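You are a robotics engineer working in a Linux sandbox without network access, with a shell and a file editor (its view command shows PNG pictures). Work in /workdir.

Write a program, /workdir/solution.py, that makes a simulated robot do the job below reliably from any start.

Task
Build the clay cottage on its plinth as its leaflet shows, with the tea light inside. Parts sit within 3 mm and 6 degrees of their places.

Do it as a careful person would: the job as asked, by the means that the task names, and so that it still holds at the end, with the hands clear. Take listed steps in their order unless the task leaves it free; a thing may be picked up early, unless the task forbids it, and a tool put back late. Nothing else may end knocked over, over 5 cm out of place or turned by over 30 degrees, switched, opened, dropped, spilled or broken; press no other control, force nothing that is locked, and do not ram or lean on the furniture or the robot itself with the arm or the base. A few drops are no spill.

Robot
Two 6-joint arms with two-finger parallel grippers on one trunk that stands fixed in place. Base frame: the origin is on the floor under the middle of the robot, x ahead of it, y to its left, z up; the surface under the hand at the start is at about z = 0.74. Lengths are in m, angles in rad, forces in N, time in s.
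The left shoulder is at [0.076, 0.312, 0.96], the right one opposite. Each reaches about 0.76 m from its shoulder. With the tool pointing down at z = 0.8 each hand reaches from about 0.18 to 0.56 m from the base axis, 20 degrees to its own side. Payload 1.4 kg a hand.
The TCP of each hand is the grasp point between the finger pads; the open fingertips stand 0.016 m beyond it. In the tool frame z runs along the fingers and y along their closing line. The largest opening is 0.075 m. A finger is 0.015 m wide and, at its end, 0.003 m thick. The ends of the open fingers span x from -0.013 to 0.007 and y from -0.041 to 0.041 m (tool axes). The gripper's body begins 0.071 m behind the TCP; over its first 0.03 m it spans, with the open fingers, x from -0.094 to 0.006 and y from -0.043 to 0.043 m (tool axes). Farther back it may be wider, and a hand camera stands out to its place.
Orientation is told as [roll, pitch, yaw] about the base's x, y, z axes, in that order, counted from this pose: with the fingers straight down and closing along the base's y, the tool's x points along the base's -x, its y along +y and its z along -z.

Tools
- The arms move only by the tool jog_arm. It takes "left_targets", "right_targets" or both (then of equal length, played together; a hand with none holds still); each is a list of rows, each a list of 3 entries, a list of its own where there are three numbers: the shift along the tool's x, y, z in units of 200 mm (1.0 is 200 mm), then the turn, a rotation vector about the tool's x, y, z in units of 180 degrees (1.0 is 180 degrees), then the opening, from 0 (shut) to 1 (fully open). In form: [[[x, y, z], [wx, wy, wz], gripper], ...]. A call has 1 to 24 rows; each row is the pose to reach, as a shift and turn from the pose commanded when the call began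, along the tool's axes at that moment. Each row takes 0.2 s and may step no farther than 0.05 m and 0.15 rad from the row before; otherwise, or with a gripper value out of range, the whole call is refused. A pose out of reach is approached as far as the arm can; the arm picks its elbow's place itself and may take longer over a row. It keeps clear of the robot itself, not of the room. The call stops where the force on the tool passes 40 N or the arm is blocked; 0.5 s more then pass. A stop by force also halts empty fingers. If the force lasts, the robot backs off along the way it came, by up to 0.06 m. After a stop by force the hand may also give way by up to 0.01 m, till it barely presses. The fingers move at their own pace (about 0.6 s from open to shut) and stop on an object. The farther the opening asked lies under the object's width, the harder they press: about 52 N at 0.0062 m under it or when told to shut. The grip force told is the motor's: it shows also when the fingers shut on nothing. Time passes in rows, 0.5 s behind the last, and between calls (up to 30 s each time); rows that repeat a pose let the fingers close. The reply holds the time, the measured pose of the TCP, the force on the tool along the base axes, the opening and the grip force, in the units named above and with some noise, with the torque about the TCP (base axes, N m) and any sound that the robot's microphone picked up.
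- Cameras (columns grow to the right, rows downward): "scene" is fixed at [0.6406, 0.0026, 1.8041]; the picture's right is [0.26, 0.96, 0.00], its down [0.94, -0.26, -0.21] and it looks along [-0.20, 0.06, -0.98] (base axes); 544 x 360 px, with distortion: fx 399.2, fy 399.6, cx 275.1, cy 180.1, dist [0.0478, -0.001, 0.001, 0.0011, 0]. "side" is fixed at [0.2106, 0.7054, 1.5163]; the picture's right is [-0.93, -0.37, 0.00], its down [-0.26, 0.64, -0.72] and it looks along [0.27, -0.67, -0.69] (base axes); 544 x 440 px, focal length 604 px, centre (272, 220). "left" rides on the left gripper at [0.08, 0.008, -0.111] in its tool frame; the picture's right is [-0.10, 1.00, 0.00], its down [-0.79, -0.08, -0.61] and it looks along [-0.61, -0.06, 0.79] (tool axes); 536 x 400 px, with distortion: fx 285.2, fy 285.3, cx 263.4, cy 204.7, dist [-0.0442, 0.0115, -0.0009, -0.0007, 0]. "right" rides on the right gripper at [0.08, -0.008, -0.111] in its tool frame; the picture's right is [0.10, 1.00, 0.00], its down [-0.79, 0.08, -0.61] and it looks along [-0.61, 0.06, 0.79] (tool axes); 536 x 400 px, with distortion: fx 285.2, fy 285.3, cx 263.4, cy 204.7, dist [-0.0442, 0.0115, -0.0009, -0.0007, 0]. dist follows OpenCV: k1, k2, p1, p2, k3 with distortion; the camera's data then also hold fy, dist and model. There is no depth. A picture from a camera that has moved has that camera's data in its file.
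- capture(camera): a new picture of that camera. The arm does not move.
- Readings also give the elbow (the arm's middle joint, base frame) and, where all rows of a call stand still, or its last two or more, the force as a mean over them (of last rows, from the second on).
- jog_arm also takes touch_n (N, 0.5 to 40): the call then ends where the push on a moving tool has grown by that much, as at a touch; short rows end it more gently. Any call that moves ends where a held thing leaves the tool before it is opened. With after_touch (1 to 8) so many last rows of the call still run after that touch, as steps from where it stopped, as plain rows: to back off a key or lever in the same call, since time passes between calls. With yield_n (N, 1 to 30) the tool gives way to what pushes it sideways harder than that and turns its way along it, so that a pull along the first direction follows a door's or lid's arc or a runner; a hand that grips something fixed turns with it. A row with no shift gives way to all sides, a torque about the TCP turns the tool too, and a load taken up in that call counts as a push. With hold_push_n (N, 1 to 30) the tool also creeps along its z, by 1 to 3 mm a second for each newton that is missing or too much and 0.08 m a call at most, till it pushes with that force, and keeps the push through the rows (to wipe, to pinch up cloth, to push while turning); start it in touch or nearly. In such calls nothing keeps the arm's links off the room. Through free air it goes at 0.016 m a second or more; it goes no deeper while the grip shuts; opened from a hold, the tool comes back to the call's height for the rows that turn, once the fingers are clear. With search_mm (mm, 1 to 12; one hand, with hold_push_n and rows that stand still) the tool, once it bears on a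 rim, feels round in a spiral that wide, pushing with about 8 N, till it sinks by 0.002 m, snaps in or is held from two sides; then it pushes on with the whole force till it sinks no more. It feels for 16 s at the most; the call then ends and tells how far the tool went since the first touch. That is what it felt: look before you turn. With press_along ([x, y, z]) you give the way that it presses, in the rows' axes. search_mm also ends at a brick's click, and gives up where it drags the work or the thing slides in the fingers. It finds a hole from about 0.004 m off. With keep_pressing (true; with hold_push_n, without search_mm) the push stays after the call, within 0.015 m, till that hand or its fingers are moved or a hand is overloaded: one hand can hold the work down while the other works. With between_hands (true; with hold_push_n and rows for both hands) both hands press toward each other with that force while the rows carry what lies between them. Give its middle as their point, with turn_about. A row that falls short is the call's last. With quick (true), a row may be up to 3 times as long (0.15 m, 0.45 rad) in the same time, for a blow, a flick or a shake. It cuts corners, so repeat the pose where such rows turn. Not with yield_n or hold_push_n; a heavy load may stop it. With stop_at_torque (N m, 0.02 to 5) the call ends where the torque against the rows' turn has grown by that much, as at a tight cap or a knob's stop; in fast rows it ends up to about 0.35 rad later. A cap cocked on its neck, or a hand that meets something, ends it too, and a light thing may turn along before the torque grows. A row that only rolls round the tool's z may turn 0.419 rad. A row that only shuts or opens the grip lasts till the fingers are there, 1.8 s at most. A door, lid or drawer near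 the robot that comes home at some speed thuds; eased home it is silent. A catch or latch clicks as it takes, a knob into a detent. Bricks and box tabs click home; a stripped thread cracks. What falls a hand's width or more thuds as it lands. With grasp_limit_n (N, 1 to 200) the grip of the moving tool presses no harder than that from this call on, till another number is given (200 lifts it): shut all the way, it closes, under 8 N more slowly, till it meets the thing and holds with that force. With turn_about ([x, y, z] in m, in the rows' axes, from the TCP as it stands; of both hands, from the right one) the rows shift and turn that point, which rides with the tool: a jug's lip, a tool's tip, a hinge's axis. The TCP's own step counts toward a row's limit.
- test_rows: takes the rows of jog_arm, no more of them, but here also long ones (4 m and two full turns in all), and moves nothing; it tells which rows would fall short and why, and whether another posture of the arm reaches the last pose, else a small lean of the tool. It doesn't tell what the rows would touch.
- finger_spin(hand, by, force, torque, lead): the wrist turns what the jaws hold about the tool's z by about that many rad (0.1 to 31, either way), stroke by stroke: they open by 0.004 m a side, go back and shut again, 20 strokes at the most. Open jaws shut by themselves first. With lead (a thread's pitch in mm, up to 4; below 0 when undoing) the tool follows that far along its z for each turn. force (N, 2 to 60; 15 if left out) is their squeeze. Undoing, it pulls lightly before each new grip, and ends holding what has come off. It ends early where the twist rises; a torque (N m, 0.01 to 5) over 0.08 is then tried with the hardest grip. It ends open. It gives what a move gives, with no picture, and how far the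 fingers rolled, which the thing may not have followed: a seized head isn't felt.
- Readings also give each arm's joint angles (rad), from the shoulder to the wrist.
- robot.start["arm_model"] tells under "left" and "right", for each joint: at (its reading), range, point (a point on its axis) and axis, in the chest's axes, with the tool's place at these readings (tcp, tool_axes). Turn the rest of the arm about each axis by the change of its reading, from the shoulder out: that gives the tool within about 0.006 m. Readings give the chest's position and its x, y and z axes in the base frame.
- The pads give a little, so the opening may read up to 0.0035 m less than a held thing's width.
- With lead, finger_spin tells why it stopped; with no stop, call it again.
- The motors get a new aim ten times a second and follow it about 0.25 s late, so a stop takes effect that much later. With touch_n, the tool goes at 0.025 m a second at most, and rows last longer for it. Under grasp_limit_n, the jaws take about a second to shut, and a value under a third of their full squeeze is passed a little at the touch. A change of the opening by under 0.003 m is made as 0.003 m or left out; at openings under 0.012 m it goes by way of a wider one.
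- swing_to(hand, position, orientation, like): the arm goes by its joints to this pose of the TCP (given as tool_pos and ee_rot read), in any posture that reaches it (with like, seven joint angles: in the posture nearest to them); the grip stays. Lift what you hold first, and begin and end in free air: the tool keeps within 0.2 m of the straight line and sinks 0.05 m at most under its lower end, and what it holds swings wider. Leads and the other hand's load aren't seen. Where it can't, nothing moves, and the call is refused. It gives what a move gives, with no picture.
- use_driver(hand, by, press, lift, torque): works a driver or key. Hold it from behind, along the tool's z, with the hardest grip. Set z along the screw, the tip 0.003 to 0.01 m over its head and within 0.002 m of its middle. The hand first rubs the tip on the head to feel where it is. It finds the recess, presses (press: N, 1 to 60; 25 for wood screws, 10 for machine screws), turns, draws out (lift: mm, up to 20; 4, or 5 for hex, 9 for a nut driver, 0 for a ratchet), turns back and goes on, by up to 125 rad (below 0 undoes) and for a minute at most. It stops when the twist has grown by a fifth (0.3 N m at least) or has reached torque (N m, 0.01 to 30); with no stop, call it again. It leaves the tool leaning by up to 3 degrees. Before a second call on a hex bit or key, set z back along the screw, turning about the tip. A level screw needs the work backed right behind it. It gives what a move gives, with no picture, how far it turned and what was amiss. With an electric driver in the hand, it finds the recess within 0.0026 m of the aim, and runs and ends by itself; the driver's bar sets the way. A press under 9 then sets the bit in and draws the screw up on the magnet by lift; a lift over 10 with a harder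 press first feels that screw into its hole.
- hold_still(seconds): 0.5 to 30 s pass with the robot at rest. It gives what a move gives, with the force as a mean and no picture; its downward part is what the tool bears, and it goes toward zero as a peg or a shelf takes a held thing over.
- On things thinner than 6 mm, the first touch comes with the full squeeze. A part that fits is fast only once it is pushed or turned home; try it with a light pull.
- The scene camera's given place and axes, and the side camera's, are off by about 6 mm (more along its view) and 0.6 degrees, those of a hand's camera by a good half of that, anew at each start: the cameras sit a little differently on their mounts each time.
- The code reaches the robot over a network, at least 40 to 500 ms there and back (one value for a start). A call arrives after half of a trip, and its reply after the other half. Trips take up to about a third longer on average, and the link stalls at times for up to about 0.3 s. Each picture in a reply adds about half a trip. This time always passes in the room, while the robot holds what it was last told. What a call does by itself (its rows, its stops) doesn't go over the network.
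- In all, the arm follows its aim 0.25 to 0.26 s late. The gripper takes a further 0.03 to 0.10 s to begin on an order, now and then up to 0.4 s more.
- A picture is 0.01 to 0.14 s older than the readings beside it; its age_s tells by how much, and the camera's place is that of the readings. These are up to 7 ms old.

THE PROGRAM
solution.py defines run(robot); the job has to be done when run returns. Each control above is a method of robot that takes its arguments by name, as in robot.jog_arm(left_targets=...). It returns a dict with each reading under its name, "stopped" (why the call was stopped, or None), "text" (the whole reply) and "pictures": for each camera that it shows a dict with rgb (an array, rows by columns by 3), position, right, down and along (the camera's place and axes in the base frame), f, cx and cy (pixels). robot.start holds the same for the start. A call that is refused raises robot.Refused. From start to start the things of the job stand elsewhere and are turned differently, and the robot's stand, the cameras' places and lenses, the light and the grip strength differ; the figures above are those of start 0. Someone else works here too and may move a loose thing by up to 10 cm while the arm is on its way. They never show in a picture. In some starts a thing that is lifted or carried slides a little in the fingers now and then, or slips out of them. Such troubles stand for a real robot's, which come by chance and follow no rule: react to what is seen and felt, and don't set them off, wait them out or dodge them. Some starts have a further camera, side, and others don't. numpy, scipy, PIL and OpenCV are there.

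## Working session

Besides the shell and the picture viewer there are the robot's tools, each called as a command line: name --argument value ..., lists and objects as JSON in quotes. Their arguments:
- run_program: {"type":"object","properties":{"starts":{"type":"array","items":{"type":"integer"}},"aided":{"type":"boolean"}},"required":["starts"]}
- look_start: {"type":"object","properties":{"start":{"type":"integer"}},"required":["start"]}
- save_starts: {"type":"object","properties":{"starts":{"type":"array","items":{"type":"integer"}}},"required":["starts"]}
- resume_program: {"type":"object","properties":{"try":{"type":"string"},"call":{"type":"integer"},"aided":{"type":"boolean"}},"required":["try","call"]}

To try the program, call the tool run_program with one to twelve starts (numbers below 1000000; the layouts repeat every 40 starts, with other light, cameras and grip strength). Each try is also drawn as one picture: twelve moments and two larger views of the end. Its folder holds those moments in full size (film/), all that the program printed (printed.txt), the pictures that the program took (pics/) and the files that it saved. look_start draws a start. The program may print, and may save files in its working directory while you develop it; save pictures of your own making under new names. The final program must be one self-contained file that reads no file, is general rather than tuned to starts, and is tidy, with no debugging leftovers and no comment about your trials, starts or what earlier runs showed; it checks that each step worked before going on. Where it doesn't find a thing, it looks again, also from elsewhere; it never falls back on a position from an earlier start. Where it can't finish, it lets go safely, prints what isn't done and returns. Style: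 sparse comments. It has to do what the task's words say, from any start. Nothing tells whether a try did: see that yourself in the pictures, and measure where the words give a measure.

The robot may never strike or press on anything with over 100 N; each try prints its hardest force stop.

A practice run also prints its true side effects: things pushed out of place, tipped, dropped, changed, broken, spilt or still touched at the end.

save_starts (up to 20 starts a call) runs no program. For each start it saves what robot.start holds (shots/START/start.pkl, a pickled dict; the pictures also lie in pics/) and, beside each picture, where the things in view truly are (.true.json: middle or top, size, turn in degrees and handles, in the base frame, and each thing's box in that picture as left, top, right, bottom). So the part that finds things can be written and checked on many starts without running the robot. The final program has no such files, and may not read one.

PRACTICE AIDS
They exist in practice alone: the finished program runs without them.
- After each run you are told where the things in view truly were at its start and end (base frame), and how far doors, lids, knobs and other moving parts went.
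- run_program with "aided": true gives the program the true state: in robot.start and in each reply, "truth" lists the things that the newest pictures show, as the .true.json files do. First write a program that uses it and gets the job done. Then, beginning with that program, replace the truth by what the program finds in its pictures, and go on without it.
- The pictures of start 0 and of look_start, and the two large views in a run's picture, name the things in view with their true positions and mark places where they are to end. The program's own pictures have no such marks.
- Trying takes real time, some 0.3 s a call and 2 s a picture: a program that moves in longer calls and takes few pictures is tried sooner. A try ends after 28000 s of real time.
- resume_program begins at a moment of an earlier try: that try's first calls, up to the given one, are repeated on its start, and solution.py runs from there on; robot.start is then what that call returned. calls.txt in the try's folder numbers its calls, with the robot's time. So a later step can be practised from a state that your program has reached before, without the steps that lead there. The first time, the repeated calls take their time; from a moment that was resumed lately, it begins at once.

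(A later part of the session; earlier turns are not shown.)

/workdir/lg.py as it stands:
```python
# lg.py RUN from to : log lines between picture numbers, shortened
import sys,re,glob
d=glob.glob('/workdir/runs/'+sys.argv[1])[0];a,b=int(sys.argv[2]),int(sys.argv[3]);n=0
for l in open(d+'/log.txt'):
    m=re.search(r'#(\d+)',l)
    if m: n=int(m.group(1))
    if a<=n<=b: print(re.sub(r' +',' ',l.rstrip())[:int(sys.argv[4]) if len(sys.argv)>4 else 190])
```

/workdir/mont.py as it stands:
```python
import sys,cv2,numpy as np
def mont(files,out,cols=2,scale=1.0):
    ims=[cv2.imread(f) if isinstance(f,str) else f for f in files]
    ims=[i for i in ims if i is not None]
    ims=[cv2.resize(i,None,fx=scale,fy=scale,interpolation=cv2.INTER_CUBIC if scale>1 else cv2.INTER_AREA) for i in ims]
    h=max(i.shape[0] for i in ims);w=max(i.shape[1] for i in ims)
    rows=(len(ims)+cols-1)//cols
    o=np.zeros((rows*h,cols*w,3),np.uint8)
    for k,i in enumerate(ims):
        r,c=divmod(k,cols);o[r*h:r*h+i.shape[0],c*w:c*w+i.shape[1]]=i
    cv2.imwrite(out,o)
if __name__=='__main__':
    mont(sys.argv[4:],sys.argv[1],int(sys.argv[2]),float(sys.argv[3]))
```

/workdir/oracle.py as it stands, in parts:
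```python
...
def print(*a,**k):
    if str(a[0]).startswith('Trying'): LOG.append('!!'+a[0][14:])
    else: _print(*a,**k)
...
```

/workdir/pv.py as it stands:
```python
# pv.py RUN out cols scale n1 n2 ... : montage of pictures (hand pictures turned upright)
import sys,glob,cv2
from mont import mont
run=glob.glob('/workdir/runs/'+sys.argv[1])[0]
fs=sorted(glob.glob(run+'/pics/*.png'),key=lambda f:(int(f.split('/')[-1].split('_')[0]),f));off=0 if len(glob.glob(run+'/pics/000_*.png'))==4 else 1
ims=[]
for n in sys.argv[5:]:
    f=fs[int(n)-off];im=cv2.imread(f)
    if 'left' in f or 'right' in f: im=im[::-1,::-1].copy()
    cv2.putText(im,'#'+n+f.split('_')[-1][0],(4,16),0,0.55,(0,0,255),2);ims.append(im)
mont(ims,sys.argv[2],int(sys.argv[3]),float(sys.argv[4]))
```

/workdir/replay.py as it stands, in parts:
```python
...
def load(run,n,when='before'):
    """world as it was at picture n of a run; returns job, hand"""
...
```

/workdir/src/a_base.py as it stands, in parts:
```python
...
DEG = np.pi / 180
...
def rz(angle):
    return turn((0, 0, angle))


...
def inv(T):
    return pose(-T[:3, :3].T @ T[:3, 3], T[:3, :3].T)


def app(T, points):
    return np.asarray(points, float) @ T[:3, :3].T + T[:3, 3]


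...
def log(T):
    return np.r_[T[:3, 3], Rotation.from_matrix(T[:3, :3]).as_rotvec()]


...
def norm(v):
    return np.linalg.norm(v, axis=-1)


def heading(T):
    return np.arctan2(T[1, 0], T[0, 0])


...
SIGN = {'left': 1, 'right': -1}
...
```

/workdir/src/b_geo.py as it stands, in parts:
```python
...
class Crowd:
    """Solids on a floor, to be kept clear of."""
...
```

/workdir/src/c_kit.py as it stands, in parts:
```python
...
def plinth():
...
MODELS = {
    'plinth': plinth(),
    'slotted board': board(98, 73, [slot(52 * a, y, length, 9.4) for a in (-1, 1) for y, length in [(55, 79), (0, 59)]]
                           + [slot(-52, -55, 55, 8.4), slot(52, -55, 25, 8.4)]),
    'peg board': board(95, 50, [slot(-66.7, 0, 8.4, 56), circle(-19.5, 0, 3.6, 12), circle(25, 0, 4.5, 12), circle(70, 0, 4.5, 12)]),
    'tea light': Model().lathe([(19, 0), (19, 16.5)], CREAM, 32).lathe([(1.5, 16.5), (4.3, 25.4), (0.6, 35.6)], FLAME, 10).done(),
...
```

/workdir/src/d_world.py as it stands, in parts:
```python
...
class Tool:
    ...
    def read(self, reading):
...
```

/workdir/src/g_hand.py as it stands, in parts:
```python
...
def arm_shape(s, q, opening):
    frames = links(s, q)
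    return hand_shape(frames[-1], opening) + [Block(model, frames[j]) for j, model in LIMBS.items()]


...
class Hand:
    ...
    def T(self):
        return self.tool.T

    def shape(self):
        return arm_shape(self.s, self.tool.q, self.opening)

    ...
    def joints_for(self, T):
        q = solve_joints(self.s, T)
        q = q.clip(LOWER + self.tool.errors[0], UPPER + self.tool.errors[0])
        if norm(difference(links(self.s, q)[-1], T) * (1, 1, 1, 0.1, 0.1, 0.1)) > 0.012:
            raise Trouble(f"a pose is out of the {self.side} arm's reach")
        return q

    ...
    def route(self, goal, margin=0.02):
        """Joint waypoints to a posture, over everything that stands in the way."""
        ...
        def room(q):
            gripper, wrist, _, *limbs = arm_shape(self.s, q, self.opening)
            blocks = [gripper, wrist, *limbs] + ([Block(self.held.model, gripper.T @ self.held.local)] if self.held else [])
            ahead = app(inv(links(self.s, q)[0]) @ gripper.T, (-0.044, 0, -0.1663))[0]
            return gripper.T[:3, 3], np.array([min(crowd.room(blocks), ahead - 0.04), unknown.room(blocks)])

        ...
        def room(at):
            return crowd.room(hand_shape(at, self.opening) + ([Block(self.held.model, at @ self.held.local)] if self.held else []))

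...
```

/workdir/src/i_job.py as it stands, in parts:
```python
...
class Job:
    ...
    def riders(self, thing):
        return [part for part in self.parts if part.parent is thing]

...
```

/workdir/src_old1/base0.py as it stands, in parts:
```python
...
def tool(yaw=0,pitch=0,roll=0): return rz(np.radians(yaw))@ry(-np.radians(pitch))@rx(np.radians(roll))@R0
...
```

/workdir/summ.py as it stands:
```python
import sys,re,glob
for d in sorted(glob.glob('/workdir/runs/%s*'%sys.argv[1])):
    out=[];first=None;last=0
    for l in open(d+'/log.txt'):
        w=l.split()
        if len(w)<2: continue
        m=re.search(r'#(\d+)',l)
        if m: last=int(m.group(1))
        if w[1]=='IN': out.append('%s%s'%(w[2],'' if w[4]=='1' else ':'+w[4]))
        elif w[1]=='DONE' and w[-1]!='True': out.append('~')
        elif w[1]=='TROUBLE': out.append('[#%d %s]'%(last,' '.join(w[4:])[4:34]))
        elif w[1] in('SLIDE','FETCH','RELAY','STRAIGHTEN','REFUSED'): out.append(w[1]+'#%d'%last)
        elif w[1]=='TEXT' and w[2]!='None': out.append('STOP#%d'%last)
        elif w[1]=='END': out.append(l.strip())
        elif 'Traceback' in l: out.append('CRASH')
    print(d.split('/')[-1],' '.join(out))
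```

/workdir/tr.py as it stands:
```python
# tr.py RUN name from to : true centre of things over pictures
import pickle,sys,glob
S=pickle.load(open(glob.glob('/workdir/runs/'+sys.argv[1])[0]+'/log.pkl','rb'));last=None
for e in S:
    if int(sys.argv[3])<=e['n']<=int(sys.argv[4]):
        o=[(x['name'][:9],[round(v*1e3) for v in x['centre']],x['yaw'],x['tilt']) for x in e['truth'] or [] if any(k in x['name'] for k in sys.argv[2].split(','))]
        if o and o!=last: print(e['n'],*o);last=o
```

```bash
cd /workdir && head -20 /tmp/top.txt | cut -c1-100; cat runs/023_start13/printed.txt | cut -c1-200; python summ.py 023 | cut -c1-700
```

```text
MiB Mem :   3984.7 total,   2815.4 free,   1068.5 used,    345.4 buff/cache     
MiB Swap:      0.0 total,      0.0 free,      0.0 used.   2916.3 avail Mem 

  PID USER      PR  NI    VIRT    RES    SHR S  %CPU  %MEM     TIME+ COMMAND
 7856 agent     20   0  522536 145924  56036 R  48.1   3.6   0:06.14 python3.13
 7865 agent     20   0  499324 121656  55004 R  48.1   3.0   0:04.14 python3.13
 7825 agent     20   0  515944 140212  56356 R  33.7   3.4   0:13.54 python3.13
 7873 agent     20   0  511320 133760  55152 R  33.7   3.3   0:05.44 python3.13
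 7882 agent     20   0  510740 132156  54136 R  33.7   3.2   0:04.24 python3.13
MiB Mem :   3984.7 total,   2367.2 free,   1476.3 used,    385.9 buff/cache     
MiB Swap:      0.0 total,      0.0 free,      0.0 used.   2508.4 avail Mem 

  PID USER      PR  NI    VIRT    RES    SHR S  %CPU  %MEM     TIME+ COMMAND
 7828 agent     20   0  516808 140812  56360 R  26.9   3.5   0:34.56 python3.13
 7844 agent     20   0  521132 144856  56304 R  26.9   3.6   0:33.82 python3.13
 7882 agent     20   0  522656 146340  56268 R  26.9   3.6   0:25.41 python3.13
 7911 agent     20   0  523520 147992  56408 R  26.9   3.6   0:17.52 python3.13
 7836 agent     20   0  506344 130280  56372 R  22.4   3.2   0:33.58 python3.13
MiB Mem :   3984.7 total,   2377.3 free,   1444.5 used,    407.6 buff/cache     
MiB Swap:      0.0 total,      0.0 free,      0.0 used.   2540.2 avail Mem 
The cottage is built.
023_start13 RELAY#15 r1 ~ SLIDE#33 tea gW gD w2 w2 w1 w1 door fen r1 r2 rid chi rnd:5 pop 1711 END real 2960 cpu 447 []
023_start14 tea gD [#83 window gable does not go into ] [#114 window gable does not go into ] RELAY#116 gW ~ [#163 window gable does not go into ] [#197 window gable does not go into ] RELAY#199 gW ~ gW w1 w1:2 w2 w2 fen RELAY#292 [#292 rasp brings the door to its pl] RELAY#296 [#296 rasp brings the door to its pl] RELAY#300 [#300 rasp brings the door to its pl] RELAY#304 [#304 rasp brings the door to its pl] RELAY#308 [#308 rasp brings the door to its pl] RELAY#312 [#312 rasp brings the door to its pl] RELAY#316 [#316 rasp brings the door to its pl] RELAY#320 [#320 rasp brings the door to its pl] RELAY#324 [#324 rasp brings the door to its pl] 1942 END real 3310 cpu 492 ['door', 'roof 1', '
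023_start15 SLIDE#15 [#34 tea light sits badly in the fi] RELAY#35 tea ~ tea gD gW w1 w1 w2 w2 fen door r1 RELAY#191 r2 ~ r2 rid chi rnd pop 1558 END real 2496 cpu 367 []
023_start16 tea gW gD w2 w2 w1 w1 SLIDE#107 fen door r1 RELAY#165 r2 ~ [#217 roof does not go into its plac] [#247 roof does not go into its plac] RELAY#248 r2 ~ r2 rid:2 chi pop:5 [#391 round tree does not go into it] rnd:2 2080 END real 3421 cpu 503 []
023_start17 SLIDE#15 tea SLIDE#38 gD gW:2 w1 w1 w2 w2 fen door r2 RELAY#180 r1 ~ r1 rid STRAIGHTEN#241 [#241 wall is askew under other part] STRAIGHTEN#244 [#244 wall is askew under other part] STRAIGHTEN#247 [#247 wall is askew under other part] STRAIGHTEN#250 [#250 wall is askew under other part] STRAIGHTEN#253 [#253 wall is askew under other part] STRAIGHTEN#256 [#256 wall is askew under other part] STRAIGHTEN#259 [#259 wall is askew under other part] STRAIGHTEN#262 [#262 wall is askew under other part] STRAIGHTEN#265 [#265 wall is askew under other part] 1506 END real 2506 cpu 390 ['wall 1', 'chimney', 'poplar', 'round tree']
023_start18 RELAY#15 r1 ~ SLIDE#33 tea RELAY#55 r1 ~ SLIDE#73 gW gD SLIDE#113 w2 w2 w1 w1 door fen r1 RELAY#213 r2 ~ r2 rid chi rnd:5 pop 1695 END real 3178 cpu 521 []
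023_start19 SLIDE#17 tea gW SLIDE#56 gD w2:2 w2 w1 w1 door fen RELAY#161 r1 ~ r1 r2 rid chi rnd:2 pop 1509 END real 2510 cpu 380 []
023_start20 SLIDE#15 tea gW gD w2 w2 w1 w1 [#125 left arm was stopped] door fen r1 r2 rid chi pop rnd:6 1702 END real 3114 cpu 500 []
023_start21 SLIDE#16 tea SLIDE#37 gW gD:2 SLIDE#78 w2:2 w2 w1 w1 door fen STOP#175 [#175 roof slipped out of the finger] r2 r1 STRAIGHTEN#218 [#218 wall is askew under other part] rid chi rnd:5 pop:2 1580 END real 2757 cpu 419 []
023_start22 [#18 tea light is not where it was] tea gW gD w2 w2 w1 w1:4 door fen r1:2 RELAY#195 r2 ~ r2 rid chi rnd pop 1737 END real 3006 cpu 452 []
023_start43 RELAY#15 tea ~ SLIDE#33 tea SLIDE#56 gD gW w1 w1 w2 w2 fen door r2 r1:2 rid chi rnd:2 pop [#304 chimney is nowhere to be seen] [#312 chimney is nowhere to be seen] [#321 chimney is nowhere to be seen] [#330 chimney is nowhere to be seen] [#339 chimney is nowhere to be seen] [#348 chimney is nowhere to be seen] [#356 chimney is nowhere to be seen] [#366 chimney is nowhere to be seen] [#375 chimney is nowhere to be seen] [#383 chimney is nowhere to be seen] [#391 chimney is nowhere to be seen] [#402 ridge is nowhere to be seen] STRAIGHTEN#405 [#420 ridge is nowhere to be seen] [#428 ridge is nowhere to be seen] [#436 ridge is nowhere to be seen] [#445 ridge is nowhere to be seen] [
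023_start68 RELAY#15 tea ~ SLIDE#35 tea gW SLIDE#74 gD w2 w2 w1 w1 SLIDE#138 door fen r1 FETCH#201 FETCH#207 FETCH#213 FETCH#219 r2:4 [#268 wall is nowhere to be seen] [#276 wall is nowhere to be seen] [#284 wall is nowhere to be seen] [#292 wall is nowhere to be seen] [#301 wall is nowhere to be seen] [#309 wall is nowhere to be seen] [#317 wall is nowhere to be seen] [#325 wall is nowhere to be seen] [#333 wall is nowhere to be seen] [#341 wall is nowhere to be seen] [#349 wall is nowhere to be seen] [#358 wall is nowhere to be seen] [#366 wall is nowhere to be seen] [#374 wall is nowhere to be seen] [#382 wall is nowhere to be seen] [#390 wall is nowhere to be seen] [#398 wall is nowhere 
```

```bash
cd /workdir && python tr.py 023_start43 ridge,chimney 236 330 | cut -c1-150 | tail -12; python lg.py 023_start43 268 300 170 | cut -c1-170
```

```text
236 ('roof ridg', [410, 10, 836], -61.0, 0) ('chimney', [467, -205, 763], -94.0, 0)
243 ('roof ridg', [410, 10, 836], -61.0, 0) ('chimney', [467, -206, 897], -94.0, 0)
244 ('roof ridg', [410, 10, 836], -61.0, 0) ('chimney', [410, 10, 894], 179.0, 1)
246 ('roof ridg', [410, 10, 836], -61.0, 0) ('chimney', [410, 9, 876], 179.0, 1)
248 ('roof ridg', [410, 10, 836], -61.0, 0) ('chimney', [408, 9, 864], 179.0, 1)
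250 ('roof ridg', [408, 10, 836], -61.0, 0) ('chimney', [409, 9, 856], 179.0, 1)
252 ('roof ridg', [408, 10, 836], -61.0, 0) ('chimney', [408, 9, 855], 179.0, 0)
290 ('roof ridg', [412, 4, 838], -61.0, 35) ('chimney', [417, -8, 853], 171.0, 45)
1332 #268 L at[-0.6 -1.0 10.2 -0.1 -0.0 0.1] PL:249/0.89/1.00 rnd:34/0.33/0.85
1332 #269 R at[-1.6 -0.5 11.2 0.1 0.1 0.2] lag[-0.1 1.2 2.9] PL:61/0.98/0.99 rid:127/0.50/1.00 rnd:49/0.48/0.99
1341 #270 L at[-0.9 0.4 0.7 -0.4 0.0 0.1] PL:234/0.91/1.00 rnd:21/0.28/0.90
1341 #271 R at[0.5 0.0 0.1 -0.4 1.1 -0.1] lag[0.4 0.4 1.5] PL:54/0.98/0.99 rnd:49/0.69/1.00
1341 FEEL rnd (1, 1) (-1.6 -0.5 11.2 t0.1 l-0.1) (-1.1 0.1 4.7 t0.1 l-0.1) (0.2 -0.2 -0.6 t-0.2 l0.3) seen (0.5 0.0 0.1 t1.1 l0.4) pl 0.1
1341 IN rnd 11 2
1346 OPEN rnd [-0.6 0.6 0.8] [0.3 1.2 1.8]
1349 #272 L at[0.2 0.0 0.1 -0.0 0.1 -0.1] PL:239/0.91/1.00 rnd:59/0.71/0.92
1349 #273 R at[0.2 0.1 0.2 -0.2 0.1 -0.1] lag[ 0.1 0.3 -1.9] PL:111/0.98/1.00 rnd:96/0.91/1.00
1349 DONE round tree [0.2 0.1 0.2 -0.2 0.1 -0.1] True
1362 #274 L PL:403/0.92/1.00 PB:26/0.84/1.00
1362 GRASP poplar right cost 0.6 pitch -7 [ 480. -235. 743.] take [-1. -0. 44.]
1369 #275 R to[9.2 0.4 -73.8 0.1 -0.3 0.3] lag[-0.3 0.9 -0.1] PL:99/0.98/1.00 PB:229/0.96/1.00 pop:105/1.00/1.00
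1371 #276 R to[5.6 1.2 -44.8 -0.1 -0.2 -0.2] lag[0.4 0.8 3.7] PL:52/1.00/1.00 PB:215/0.97/1.00 pop:105/1.00/0.99
1372 #277 R to[3.2 1.1 -22.3 -0.1 0.0 0.1] lag[1. 0.1 3.7] PB:214/0.99/1.00 pop:108/0.97/0.99
1374 #278 R to[0.1 0.2 -0.0 -0.2 -0.0 -0.1] lag[ 1.7 -1.2 3.8] PB:180/0.99/1.00 pop:119/0.99/1.00
1376 SHUT pop [-0.4 0. -0.2] [ 0.6 -0.5 -0.4]
1376 gripped 23.4 of 24.5
1379 #279 R lag[-1.1 -1.4 -3.6] PL:112/0.87/1.00 pop:51/0.87/1.00
1379 PLACE poplar in hand [0.2 0.4 0.8 0.5 -0.3 0.0] pitch -7
1384 #280 L PL:404/0.92/1.00 pop:46/0.72/0.91
1384 #281 R lag[-0.1 -2.3 3.5] PL:196/0.97/1.00 pop:52/0.92/1.00
1389 #282 L at[1.5 -1.7 19.0 -0.4 0.1 -0.1] PL:398/0.89/1.00 pop:50/0.87/0.93
1389 #283 R at[4.0 -3.1 17.8 -0.7 0.1 -0.1] lag[-0.1 -1.3 2.1] PL:139/0.97/0.99 pop:51/0.96/1.00
1389 INSERT poplar 11
1393 #284 L at[1.6 -0.6 10.5 -0.3 -0.2 -0.1] PL:393/0.87/1.00 pop:51/0.86/0.96
1393 #285 R at[2.6 -0.9 9.8 -0.3 -0.2 -0.2] lag[ 1.8 -0.3 4.1] PL:126/1.00/1.00 pop:52/0.88/1.00
1399 #286 L at[-0.9 0.3 0.4 0.0 0.1 0.3] PL:378/0.85/1.00 pop:35/0.93/0.98
1399 #287 R at[0.0 -0.2 0.2 0.0 -0.3 0.2] lag[ 1.1 -0.8 0.9] PL:118/0.99/1.00 pop:51/1.00/1.00
1399 FEEL pop (1, 1) (2.6 -0.9 9.8 t-0.2 l0.3) (1.4 0.5 2.2 t-0.1 l-0.2) (-1.2 -0.3 0.4 t-0.2 l0.1) seen (0.0 -0.2 0.2 t-0.3 l-0.0) pl 0.1
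1399 IN pop 11 1
1402 OPEN pop [-0. 0.6 0.5] [ 0.1 -0.8 -2. ]
1404 #288 L at[-0.2 -0.2 0.0 0.1 -0.0 0.2] PL:381/0.93/1.00 pop:118/0.91/0.99
1404 #289 R at[-0.2 -0.2 0.0 0.4 -0.1 0.2] lag[-1.4 -0.9 -4.3] PL:169/0.98/1.00 r2:138/0.54/0.91 pop:105/1.00/1.00
1404 DONE poplar [-0.2 -0.2 0.0 0.4 -0.1 0.2] True
1404 REVIEW
1424 #290 L at[-0.2 -0.2 -0.0 0.3 -0.2 0.2] PL:146/0.98/1.00 chi:126/0.01/0.12 pop:47/1.00/1.00 MOVED rid[0.9 2.2 0.3 -0.4 0.3 -0.4]
1454 #291 R at[-0.2 -0.2 -0.1 0.3 -0.2 0.2] PL:350/0.92/1.00 rid:126/0.40/0.97 chi:118/0.05/0.20 pop:18/0.62/1.00
1472 #292 R at[0.1 -0.1 -0.1 0.3 0.1 0.2] PL:421/0.86/0.99 chi:105/0.10/0.54 pop:37/0.90/0.98 MOVED rid[8.5 -9.8 6.4 -2.0 27.0 2.9]
1502 #293 L at[-0.3 -0.2 -0.1 -0.1 0.0 0.2] PL:287/0.88/1.00 pop:119/0.93/1.00 MOVED rid[-4.6 10.1 -9.4 1.9 -27.1 -2.2]
1502 LOCATE chimney True
1518 #294 L at[2.3 1.4 -0.4 0.2 -0.3 0.0] PL:74/0.73/0.98 rid:209/0.39/0.92 chi:134/0.16/0.20
1518 LOCATE plinth True
1527 #295 L PL:358/0.92/1.00 rid:106/0.24/0.69
1527 found plinth [405. 17. 753.] -59
1530 #296 L PL:116/0.93/1.00 r2:170/0.53/0.88 rid:179/0.48/0.83 chi:120/0.10/0.46
1543 #297 S PL:410/0.98/0.99
1551 #298 L PL:304/0.93/1.00 r2:168/0.55/0.78 rid:208/0.36/0.92
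1556 #299 L PL:304/0.94/0.99
1564 #300 R PL:53/0.78/1.00 chi:135/0.06/0.06
```

```bash
cd /workdir && python pv.py 023_start43 /tmp/a.png 3 0.9 287 288 289 290 291 292; cat > /tmp/q.py <<'E'
exec(open('/workdir/replay.py').read())
np.set_printoptions(precision=2,suppress=True,linewidth=200)
j,h,e=load('023_start43',289,'after');w=j.world
j2,h2,e2=load('023_start43',290,'after')
for a,b in zip(w.hands,j2.world.hands): print(a.side,a.tool.q,b.tool.q,a.T[:3,3],b.T[:3,3],a.opening,b.opening)
print([ (b.name,Crowd([b],0).room(h.shape())) for b in j.riders(w.plinth)])
E
python /tmp/q.py; awk '$2>1398 && $2<1426' runs/023_start43/calls.txt
```

```text
left [-0.34  0.29  1.94  1.    0.79 -1.23] [ 0.38  0.43  1.64  0.9   0.96 -1.26] [0.37 0.31 0.89] [0.41 0.09 0.9 ] 0.0745 0.0745
right [ 1.    1.05  0.76  1.31  1.68 -1.82] [-0.96  0.12  1.66  1.19  1.56 -0.01] [0.39 0.1  0.86] [ 0.23 -0.55  0.99] 0.0462 0.0462
[('tea light', 0.04), ('doorway gable', np.float64(0.034)), ('window gable', np.float64(0.034)), ('wall 1', 0.04), ('wall 2', 0.04), ('fence', 0.04), ('door', 0.04), ('roof 1', np.float64(0.023315084096067282)), ('roof 2', 0.04), ('ridge', np.float64(0.034)), ('chimney', np.float64(0.034)), ('poplar', np.float64(0.03079169582648776)), ('round tree', 0.04)]
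763 1398.8 s jog_arm
764 1398.9 s capture
765 1399.3 s capture
766 1400.6 s jog_arm
767 1401.6 s jog_arm
768 1403.0 s jog_arm
769 1404.0 s jog_arm
770 1404.1 s capture
771 1405.5 s capture
772 1415.8 s jog_arm
773 1421.0 s jog_arm
774 1424.3 s jog_arm
775 1424.4 s capture
```

View /tmp/a.png

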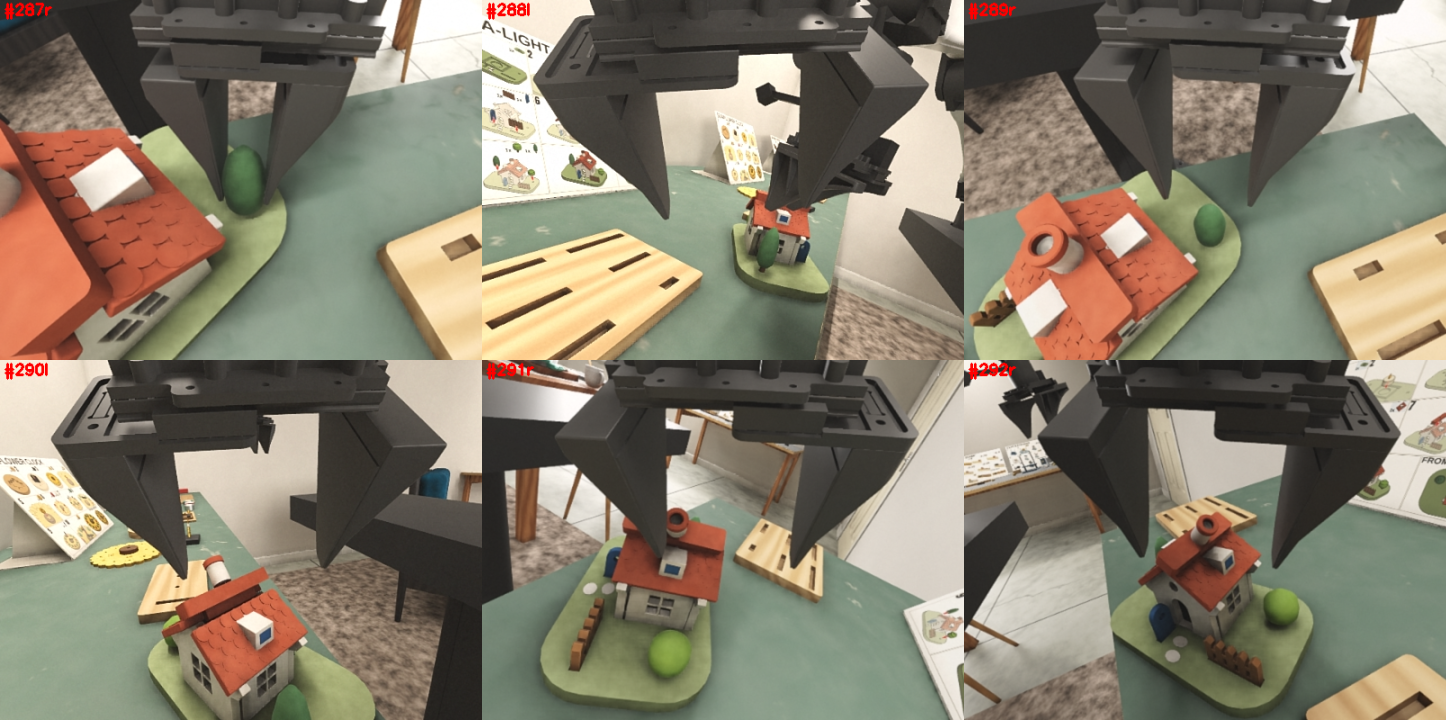

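```bash
cd /workdir && cat > /tmp/q.py <<'E'
exec(open('/workdir/replay.py').read())
np.set_printoptions(precision=3,suppress=True,linewidth=200)
j,h,e=load('023_start43',289,'after');w=j.world
way=h.route(h.joints_for(h.home));print(np.array(way))
cr=Crowd([w['chimney'],w['ridge']],0)
for a,b in zip(way,way[1:]):
    if norm(b-a)>0:
        for q in np.linspace(a,b,30)[:14]:
            s=arm_shape(h.s,q,h.opening);print(s[0].T[:3,3],[round(cr.room([x])*1e3) for x in s])
j2,h2,e2=load('023_start43',290,'after');L=w.hands[0]
way=L.route(h2.tool.q);print(np.array(way) if way else None)
for a,b in zip(way,way[1:]):
    if norm(b-a)>0:
        for q in np.linspace(a,b,6):
            s=arm_shape(L.s,q,L.opening);print(s[0].T[:3,3],[round(cr.room([x])*1e3) for x in s])
E
python /tmp/q.py; grep -n "TEXT" runs/023_start43/log.txt | head -5 | cut -c1-300
```

```text
[[ 0.996  1.049  0.758  1.308  1.682 -1.821]
 [ 0.996  1.049  0.758  1.308  1.682 -1.821]
 [-0.96   0.013  1.651  1.304  1.571  0.   ]
 [-0.96   0.113  1.651  1.204  1.571  0.   ]]
[0.393 0.102 0.858] [40, 34, 40, 40, 40]
[0.415 0.074 0.868] [12, 34, 40, 40, 40]
[0.435 0.044 0.877] [-3, 34, 40, 40, 40]
[0.452 0.013 0.885] [9, 34, 40, 40, 40]
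[ 0.467 -0.019  0.894] [26, 34, 40, 40, 40]
[ 0.478 -0.051  0.902] [40, 40, 40, 40, 40]
[ 0.487 -0.083  0.91 ] [40, 40, 40, 40, 40]
[ 0.494 -0.115  0.918] [40, 40, 40, 40, 40]
[ 0.497 -0.148  0.925] [40, 40, 40, 40, 40]
[ 0.498 -0.179  0.932] [40, 40, 40, 40, 40]
[ 0.497 -0.21   0.939] [40, 40, 40, 40, 40]
[ 0.493 -0.241  0.946] [40, 40, 40, 40, 40]
[ 0.487 -0.27   0.952] [40, 40, 40, 40, 40]
[ 0.479 -0.297  0.959] [40, 40, 40, 40, 40]
[ 0.216 -0.522  1.017] [40, 40, 40, 40, 40]
[ 0.216 -0.523  1.016] [40, 40, 40, 40, 40]
[ 0.217 -0.524  1.015] [40, 40, 40, 40, 40]
[ 0.217 -0.525  1.014] [40, 40, 40, 40, 40]
[ 0.218 -0.526  1.013] [40, 40, 40, 40, 40]
[ 0.219 -0.526  1.012] [40, 40, 40, 40, 40]
[ 0.219 -0.527  1.011] [40, 40, 40, 40, 40]
[ 0.22  -0.528  1.011] [40, 40, 40, 40, 40]
[ 0.22  -0.529  1.01 ] [40, 40, 40, 40, 40]
[ 0.221 -0.53   1.009] [40, 40, 40, 40, 40]
[ 0.221 -0.531  1.008] [40, 40, 40, 40, 40]
[ 0.222 -0.531  1.007] [40, 40, 40, 40, 40]
[ 0.223 -0.532  1.006] [40, 40, 40, 40, 40]
[ 0.223 -0.533  1.005] [40, 40, 40, 40, 40]
[[-0.338  0.286  1.936  1.004  0.786 -1.226]
 [-0.338  0.086  1.936  1.204  0.786 -1.226]
 [-0.425  0.068  1.317  1.236  1.011 -1.129]
 [ 0.38   0.427  1.637  0.902  0.957 -1.263]
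 [ 0.38   0.427  1.637  0.902  0.957 -1.263]]
[0.365 0.314 0.894] [40, 40, 40, 40, 40]
[0.359 0.312 0.906] [40, 40, 40, 40, 40]
[0.353 0.309 0.918] [40, 40, 40, 40, 40]
[0.346 0.307 0.929] [40, 40, 40, 40, 40]
[0.338 0.304 0.94 ] [40, 40, 40, 40, 40]
[0.331 0.302 0.951] [40, 40, 40, 40, 40]
[0.331 0.302 0.951] [40, 40, 40, 40, 40]
[0.356 0.323 0.977] [40, 40, 40, 40, 40]
[0.378 0.344 1.007] [40, 40, 40, 40, 40]
[0.396 0.364 1.039] [40, 40, 40, 40, 40]
[0.41  0.384 1.075] [40, 40, 40, 40, 40]
[0.418 0.402 1.113] [40, 40, 40, 40, 40]
[0.418 0.402 1.113] [40, 40, 40, 40, 40]
[0.447 0.346 1.074] [40, 40, 40, 40, 40]
[0.461 0.284 1.032] [40, 40, 40, 40, 40]
[0.46  0.218 0.99 ] [40, 40, 40, 40, 40]
[0.442 0.153 0.947] [40, 40, 40, 40, 40]
[0.41  0.094 0.904] [40, 40, 40, 40, 40]
```

```bash
cd /workdir && grep -h "GRASP\|PLACE\|FEEL" <(python lg.py 023_start14 50 225 175) | cut -c1-175 | awk 'NR<=9 || /GRASP|PLACE/ || NR>31' | head -30; python pv.py 023_start14 /tmp/a.png 3 0.9 58 59 60 61 62 63
```

```text
 301 GRASP window gable left cost 0.1 pitch 8 [494. 224. 744.] take [ 0. 0. 68.]
 320 PLACE window gable in hand [1.4 0.2 -1.1 0.3 -0.2 0.5] pitch 8
 351 FEEL gW (-1, 1) (-0.7 -0.7 11.1 t4.8 l7.9) (-0.9 3.3 4.1 t4.6 l7.6) (-2.6 -0.6 0.3 t5.3 l0.3) (2.7 -1.0 -0.0 t4.6 l0.0) (-2.0 0.1 0.5 t0.6 l0.2) seen (8.5 -0.1 9.7 t-3.9 
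 366 FEEL gW (1, 1) (-5.5 -1.5 12.2 t5.4 l7.7) (-4.8 2.6 11.5 t5.2 l7.5) seen (-3.7 -0.3 14.2 t3.9 l7.9) pl 0.1
 381 FEEL gW (-1, 1) (-0.6 0.7 10.8 t4.9 l7.4) (0.3 3.0 8.4 t4.3 l7.5) (-2.8 -0.0 8.2 t5.1 l-0.3) seen (-1.8 -0.3 7.7 t5.2 l-0.4) pl 0.1
 394 FEEL gW (1, 1) (-4.4 -2.0 13.1 t4.9 l7.9) (-4.9 2.8 12.1 t5.3 l7.8) seen (-0.9 -0.1 16.4 t2.6 l8.2) pl 0.0
 415 FEEL gW (-1, 1) (-2.2 -1.4 9.3 t5.2 l6.9) (-0.2 2.8 4.2 t4.6 l7.5) (-4.3 0.4 2.7 t5.6 l-0.2) (3.8 -0.8 1.7 t4.5 l-0.0) (-0.1 0.1 2.2 t0.3 l0.0) seen (4.6 -0.3 5.5 t-2.1 l
 428 FEEL gW (1, 1) (-2.1 -5.0 12.1 t5.4 l8.0) (0.5 5.6 9.3 t4.9 l6.8) seen (-0.6 3.7 10.9 t5.2 l7.1) pl 0.2
 456 PLACE window gable in hand [-0.0 0.0 0.0 0.1 0.0 0.0] pitch 12
 582 PLACE window gable in hand [0.4 0.1 -0.2 0.1 -0.3 0.0] pitch 12
 643 GRASP window gable left cost 0.4 pitch 0 [294. 248. 740.] take [ 0. 0. 68.]
 659 PLACE window gable in hand [-0.7 -0.2 1.4 -0.4 0.8 0.0] pitch 0
 833 PLACE window gable in hand [0.1 0.1 -0.1 0.1 -0.1 -0.1] pitch 1
 998 FEEL gW (1, 1) (-3.4 -2.3 12.8 t4.4 l7.8) (-4.8 4.0 3.8 t5.4 l7.4) (-1.4 2.1 6.0 t4.7 l-0.7) seen (-2.4 0.0 5.7 t4.7 l-0.3) pl 0.1
1045 PLACE window gable in hand [0.0 0.0 -0.1 0.1 -0.0 -0.0] pitch 1
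1108 FEEL gW (1, 1) (0.5 2.3 6.8 t-0.2 l-0.4) (-0.4 -2.8 1.1 t0.1 l0.6) seen (1.1 -3.1 1.3 t-0.4 l0.7) pl 0.0
1127 GRASP window gable left cost 0.2 pitch 7 [263. 202. 741.] take [ 0. 0. 68.]
1143 PLACE window gable in hand [-0.6 0.7 -1.3 0.6 0.2 0.1] pitch 8
```

View /tmp/a.png

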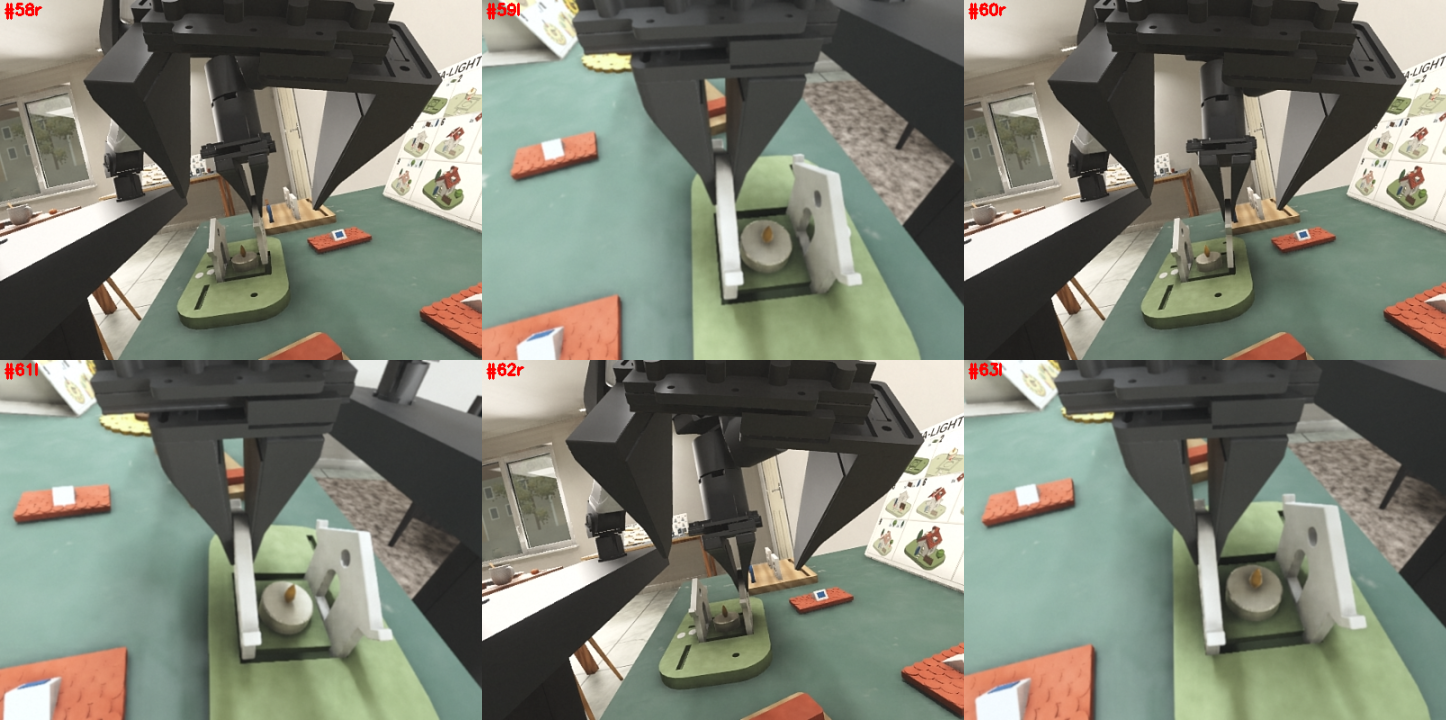

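```bash
cd /workdir && cat > cmp.py <<'E'
# cmp.py RUN part from to : believed vs true centre of a part, in the plinth's frame (aided runs)
exec(open('/workdir/replay.py').read())
np.set_printoptions(precision=1,suppress=True,linewidth=200)
TN={'wall':'side wall','door':'clay door','fence':'clay fence','roof':'roof half','ridge':'roof ridge','poplar':'poplar tree','tea light':'battery tea light'}
run=glob.glob('/workdir/runs/'+sys.argv[1])[0].split('/')[-1];S=pickle.load(open(f'/workdir/runs/{run}/log.pkl','rb'));pl=None
for e in S:
    pl=next((x for x in e['truth'] or [] if x['name']=='cottage plinth'),pl)
    if not int(sys.argv[3])<=e['n']<=int(sys.argv[4]): continue
    j,h,_=load(run,e['n'],'after');w=j.world;p=w[sys.argv[2]]
    if not p.known: continue
    V=p.model.verts;c=app(p.T,(V.min(0)+V.max(0))/2);pc=app(w.plinth.T,(0,0,-0.007));R=w.plinth.T[:3,:3]
    t=[x for x in e['truth'] if x['name']==TN.get(p.kind,p.kind)]
    if not t: continue
    t=min(t,key=lambda x:norm(x['centre']-c));Rt=rz(pl['yaw']*DEG)
    b,tt=R.T@(c-pc)*1e3,Rt.T@(np.array(t['centre'])-pl['centre'])*1e3
    print(e['n'],e['side'][0],'believed',b,'tilt %.0f'%(np.arccos((R.T@p.T[:3,2])[2])/DEG),'true',tt,t['tilt'],'err',b-tt,'plinth err',(pc-pl['centre'])*1e3,'%.1f %.1f'%(heading(w.plinth.T)/DEG-pl['yaw'],np.arccos(R[2,2])/DEG))
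E
python cmp.py 023_start14 "window gable" 56 72; python lg.py 023_start14 56 66 200 | grep "#"
```

```text
56 r believed [ -0.6  42.5 135.2] tilt 1 true [ -2.  43. 135.] 1 err [ 1.4 -0.4  0.2] plinth err [-3.3  6.4 -0.1] 1.7 0.5
57 l believed [ -2.1  42.6 135.1] tilt 1 true [ -2.  43. 135.] 1 err [-0.1 -0.4  0.1] plinth err [-3.3  6.5 -0.1] 1.7 0.5
58 r believed [-0.3 43.2 64.6] tilt 0 true [-2. 43. 64.] 0 err [1.7 0.3 0.6] plinth err [-3.4  6.5 -0.1] 1.7 0.5
59 l believed [-1.9 43.2 64.2] tilt 0 true [-2. 43. 64.] 0 err [0.1 0.2 0.2] plinth err [-3.4  6.6 -0.1] 1.7 0.5
60 r believed [-1.3 50.  56.8] tilt 9 true [-2.5 49.9 56. ] 9 err [1.2 0.  0.8] plinth err [-3.4  6.6 -0.1] 1.7 0.5
61 l believed [-3.1 50.1 56.3] tilt 9 true [-2.5 49.9 56. ] 9 err [-0.6  0.1  0.3] plinth err [-3.5  6.5 -0.1] 1.7 0.6
62 r believed [ 0.7 44.7 43.4] tilt 0 true [-0.1 45.1 42. ] 1 err [ 0.8 -0.4  1.4] plinth err [-3.5  6.6 -0.1] 1.7 0.6
63 l believed [-5.6 45.5 49.1] tilt 4 true [-0.1 45.1 42. ] 1 err [-5.5  0.4  7.1] plinth err [-3.7  6.6 -0.1] 1.7 0.5
64 r believed [ 0.6 48.5 56.9] tilt 9 true [ 4.7 47.4 50. ] 7 err [-4.1  1.   6.9] plinth err [-3.5  6.6 -0.1] 1.7 0.5
65 l believed [-1.3 49.2 57.7] tilt 9 true [ 4.7 47.4 50. ] 7 err [-6.   1.8  7.7] plinth err [-3.6  6.6 -0.1] 1.7 0.5
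66 r believed [-0.3 50.6 60.7] tilt 9 true [ 5.6 49.5 50. ] 7 err [-5.8  1.1 10.7] plinth err [-3.6  6.6 -0.1] 1.7 0.6
67 l believed [-0.6 50.7 58.8] tilt 9 true [ 5.6 49.5 50. ] 7 err [-6.2  1.2  8.8] plinth err [-3.5  6.6 -0.1] 1.8 0.6
68 r believed [-2.2 50.6 56.4] tilt 9 true [ 3.6 49.4 49. ] 11 err [-5.8  1.2  7.4] plinth err [-3.5  6.6 -0.1] 1.7 0.6
69 l believed [-3.3 50.7 56. ] tilt 9 true [ 3.6 49.4 49. ] 11 err [-6.8  1.4  7. ] plinth err [-3.6  6.7 -0. ] 1.7 0.6
70 r believed [-1.5 43.7 52.7] tilt 5 true [ 3.9 44.4 47. ] 8 err [-5.4 -0.7  5.7] plinth err [-3.5  6.7 -0. ] 1.7 0.6
71 l believed [-2.3 44.  52.9] tilt 5 true [ 3.9 44.4 47. ] 8 err [-6.2 -0.4  5.9] plinth err [-3.6  6.7 -0. ] 1.7 0.6
72 r believed [ 1.  48.  57.8] tilt 9 true [ 4.7 47.4 51. ] 8 err [-3.7  0.5  6.8] plinth err [-3.5  6.7 -0. ] 1.7 0.6
 325 #56 R at[-0.9 -2.4 93.2 -0.5 0.4 -0.1] PL:693/0.95/1.00 gW:148/0.72/0.98
 325 #57 L at[-2.6 -2.4 93.1 -0.4 0.6 -0.2] lag[-0.6 1.9 1.4] PL:455/0.91/1.00 gW:165/0.80/0.99
 330 #58 R at[-0.3 -1.4 22.6 -0.1 -0.0 -0.1] PL:641/0.94/1.00 gW:216/0.75/0.89
 330 #59 L at[-2.0 -1.4 22.2 -0.1 0.2 -0.1] lag[0.4 0.7 3. ] PL:374/0.89/0.99 gW:180/0.76/1.00
 335 #60 R at[2.4 -0.6 15.4 -8.0 -4.9 0.1] PL:691/0.95/1.00 gW:145/0.91/0.83
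 335 #61 L at[0.6 -0.4 14.9 -7.9 -4.8 0.1] lag[1. 0.9 1.1] PL:395/0.86/1.00 gW:176/0.82/1.00
 351 #62 R at[0.9 -0.2 1.4 -0.4 -0.3 0.1] PL:611/0.90/1.00 gW:143/0.70/0.81
 351 #63 L at[-8.6 -0.2 7.2 -1.4 3.9 -0.1] lag[0. 1.5 0.5] PL:320/0.78/0.99 gW:179/0.81/0.93 MOVED gW[-8.3 -0.4 6.3 -1.1 4.2 -0.1]
 358 #64 R at[-2.9 -2.1 15.5 -7.9 4.7 -0.0] PL:675/0.93/1.00 gW:145/0.77/0.80
 358 #65 L at[-5.3 -1.1 16.3 -7.7 5.4 -0.3] lag[0.5 0.9 2. ] PL:402/0.90/1.00 gW:201/0.89/0.94 MOVED gW[-1.6 0.3 0.9 0.2 0.8 -0.1]
 366 #66 R at[-3.1 0.1 19.2 -8.0 3.8 -0.4] PL:701/0.91/1.00 gW:142/0.84/0.70 MOVED gW[0.4 -0.0 1.7 0.0 -1.2 -0.2]
```

```bash
cd /workdir && cat > errs.py <<'E'
# errs.py RUNS : looks after which a part's believed centre (rel. plinth) is off the truth, or was moved much
exec(open('/workdir/replay.py').read())
np.set_printoptions(precision=1,suppress=True,linewidth=200)
TN={'wall':'side wall','door':'clay door','fence':'clay fence','roof':'roof half','ridge':'roof ridge','poplar':'poplar tree','tea light':'battery tea light'}
def poses(st):
    fr={k.rstrip('0123456789') if not k.startswith(('wall','roof')) else k[:6]:v for k,v in st['frames'].items()}
    def T(n):
        if n is None: return np.eye(4)
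        if n.startswith('tool'): return st['tools'][n=='tool-1']['T']
        p,l=fr[n];P=T(p);return None if l is None or P is None else P@l
    return fr,T
def err(st,name,truth,pl):
    fr,T=poses(st);P,B=T(name),T('plinth');kind=name.rstrip(' 12')
    t=[x for x in truth if x['name']==TN.get(kind,kind)]
    if P is None or B is None or not t: return None
    V=MODELS[kind].verts;c=app(P,(V.min(0)+V.max(0))/2);t=min(t,key=lambda x:norm(x['centre']-c))
    return P[:3,:3].T@B[:3,:3]@(B[:3,:3].T@(c-app(B,(0,0,-0.007)))-rz(pl['yaw']*DEG).T@(np.array(t['centre'])-pl['centre']))*1e3
if __name__=='__main__':
  for d in sorted(sum([glob.glob('/workdir/runs/'+a+'*') for a in sys.argv[1:]],[])):
    S=pickle.load(open(d+'/log.pkl','rb'));pl=None
    for e in S:
        pl=next((x for x in e['truth'] or [] if x['name']=='cottage plinth'),pl)
        for h in e['after']['hands']:
            if h[1] and pl:
                a,b=poses(e['before'])[0][h[1]][1],poses(e['after'])[0][h[1]][1];m=log(inv(a)@b)*[1e3,1e3,1e3,57,57,57]
                if norm(m[:3])>2.6 or norm(m[3:])>3: print(d[-11:],e['n'],h[1],'own' if poses(e['after'])[0][h[1]][0]=='tool%d'%SIGN[e['side']] else 'other',m,'err',err(e['before'],h[1],e['truth'],pl),err(e['after'],h[1],e['truth'],pl))
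E
python errs.py 022 023
```

```text
022_start28 74 tea light other [ 5.2 -4.3  2.1  1.4  1.5 -0. ] err [-0.8  0.4  0.1] [ 4.8 -4.3  2.4]
022_start28 75 tea light other [-2.   2.  -0.3  0.2  0.5  0. ] err [ 8.  -6.2  3.2] [ 5.  -4.9  4.3]
022_start28 76 tea light own [-3.7  2.8 -1.3 -1.3 -1.3  0. ] err [ 5.  -4.9  4.3] [0.6 0.1 0.8]
022_start28 109 window gable own [ 1.6 -0.1 -4.6  0.3  0.6  0.6] err [ 1.1 -0.5  0.7] [ 3.6 -1.8 -4. ]
022_start28 114 window gable other [-3.5  1.2  4.8  0.7 -0.4 -0.3] err [ 3.4 -0.9 -4.8] [-0.5 -0.1 -0.1]
022_start28 129 doorway gable other [ 0.6 -0.3 -2.5 -0.3  0.8 -0. ] err [-2.6 -1.3  2.7] [-0.5 -2.  -1.2]
022_start28 164 wall 1 own [ 2.3  0.1  1.3  0.4 -0.9 -0.3] err [-0.7 -1.6 -2.5] [ 1.9 -1.4 -0.3]
/022_start7 49 window gable other [-2.1  0.2  2.   0.2 -0.9 -0.1] err [ 3.3  0.4 -2.2] [ 0.4  0.6 -0.2]
/022_start7 118 wall 1 own [ 2.4 -0.1 -1.1 -0.1 -2.2  0.2] err [ 0.2 -3.1  1.2] [ 1.2 -1.8  0.1]
/022_start7 184 fence own [-1.3 -0.2 -2.1 -0.5  3.7  0.2] err [-0.1 -1.3  2. ] [-0.8  0.5  0. ]
023_start13 82 doorway gable own [ 1.3 -0.5 -4.1 -0.4  0.4  0. ] err [ 1.   1.7 -0.4] [ 2.6  0.8 -4.3]
023_start13 83 doorway gable other [-0.8  0.1  2.6 -0.1 -0.3 -0.1] err [ 2.7 -0.7 -4.2] [ 1.   1.5 -1. ]
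023_start13 116 wall 1 own [-2.8  0.3 -0.2  0.5  1.2  0.4] err [ 1.9  0.4 -0.9] [-0.3  1.  -0.6]
023_start13 122 wall 1 own [ 2.4  1.6  0.6  1.3 -0.7 -1.3] err [ 0.1 -0.5 -0.2] [1.2 1.  0.3]
023_start14 63 window gable own [-8.3 -0.4  6.3 -1.1  4.2 -0.1] err [ 0.8 -0.4  1.3] [-5.9  0.2  6.7]
023_start14 76 window gable other [ 2.7  0.1 -7.   0.1 -0.3 -0.1] err [-2.  -0.3  8.7] [ 0.4 -0.4  1.5]
023_start14 79 window gable own [-3.1 -0.2  1.5 -0.3  1.6  0.2] err [0.1 0.9 2.2] [-3.   0.7  4. ]
023_start14 118 window gable other [ 5.5  0.1 -3.7  0.2 -3.   0.1] err [-4.8  1.3  4.2] [-1.1  1.   0.3]
023_start14 205 window gable other [ 3.1  1.3 -2.8  1.  -0.9 -0.4] err [-0.4  0.9  3. ] [ 2.2  1.5 -0. ]
023_start14 207 window gable own [-2.6 -2.   1.2 -1.1  0.8  0.1] err [1.4 0.5 0.1] [ 0.3 -0.6  1.7]
023_start14 230 window gable own [-2.8 -0.   0.9 -0.2  1.9 -0.1] err [ 0.4 -0.7  0.3] [-1.9 -0.3  2.3]
023_start14 290 fence own [-2.5  0.1  1.9 -0.4  1.8  0. ] err [ 1.2  0.2 -0.4] [-1.8 -0.2  0.9]
023_start15 27 tea light own [-3.9 -1.8  1.  -0.8  1.3  0. ] err [0.1 1.3 2.7] [-4.4 -0.7  2.5]
023_start15 32 tea light other [ 2.   0.7 -2.1  0.4 -1.4 -0. ] err [-3.1 -0.7  1.3] [-1.5 -0.  -0.7]
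023_start15 220 roof 2 other [ 2.7 -0.1  2.9  0.2 -4.   0.3] err [-1.2  0.9 -0.4] [1.  0.5 2.3]
023_start15 221 roof 2 own [-2.5  0.  -2.1  0.3  2.4 -0.5] err [1.  0.5 2.3] [0.1 0.2 1.2]
023_start16 95 wall 1 own [ 1.6 -0.8  2.9  0.1  2.   0.9] err [ 0.1 -2.5 -0.7] [ 2.4 -1.4  2.4]
023_start16 272 roof 2 other [ 1.5  0.1  1.   0.2 -3.7 -0. ] err [ 2.1 -0.1  3.2] [3.2 0.1 4. ]
023_start16 367 round tree own [-2.  -1.   0.1 -2.1  3.8  0. ] err [ 1.1 -1.5 -0.5] [ 2.8 -0.2  0.6]
023_start16 392 round tree other [ 1.5  0.6  0.9  1.4 -3.3  0. ] err [ 0.7 -0.1  0.3] [ 1.2 -0.3  1.5]
023_start18 103 doorway gable own [-2.6  0.6 -0.3  0.1  1.3 -0.7] err [ 0.1 -1.8  1. ] [-2.8 -1.4  0.4]
023_start18 149 wall 1 own [ 2.7 -0.5  5.2 -0.1  3.5  0.8] err [-0.5 -1.5 -0.6] [ 2.4 -0.7  4. ]
023_start18 150 wall 1 other [-1.8  0.1 -5.7  0.2 -4.   0.4] err [4.3 1.3 5.8] [-0.2  0.3 -1.1]
023_start19 46 window gable own [ 3.1 -0.8  0.2 -0.3 -0.9 -0.6] err [0.2 8.5 6.6] [ 1.7 -1.9 -1.7]
023_start19 47 window gable other [-4.4  1.   0.8  0.8  1.7  0.1] err [ 4.5 -2.  -0.2] [ 0.7  0.3 -0.2]
023_start19 89 wall 2 own [ 4.4 -0.6 -2.6 -0.1 -1.3 -0.2] err [0.5 1.3 0.2] [ 3.8  0.3 -1.7]
023_start20 261 round tree own [ 1.7 -1.4 -1.7 -0.7 -0.9  0. ] err [-1.4 -1.4 -1. ] [-0.8  0.1 -1.8]
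023_start21 51 window gable other [ 3.8 -0.4 -4.2 -0.5 -3.4 -0.4] err [-2.1 -0.3  5.3] [ 0.1 -1.1 -0.4]
023_start22 105 wall 1 own [ 3.3 -0.1  1.3  0.5  0.1 -0.3] err [ 0.3 -3.5 -0.7] [ 3.  -3.7  0.8]
023_start22 184 roof 1 other [ 2.4 -0.1  1.2 -0.1 -0.3  0.1] err [-2.5  1.3  0.4] [0.7 0.7 1.3]
```

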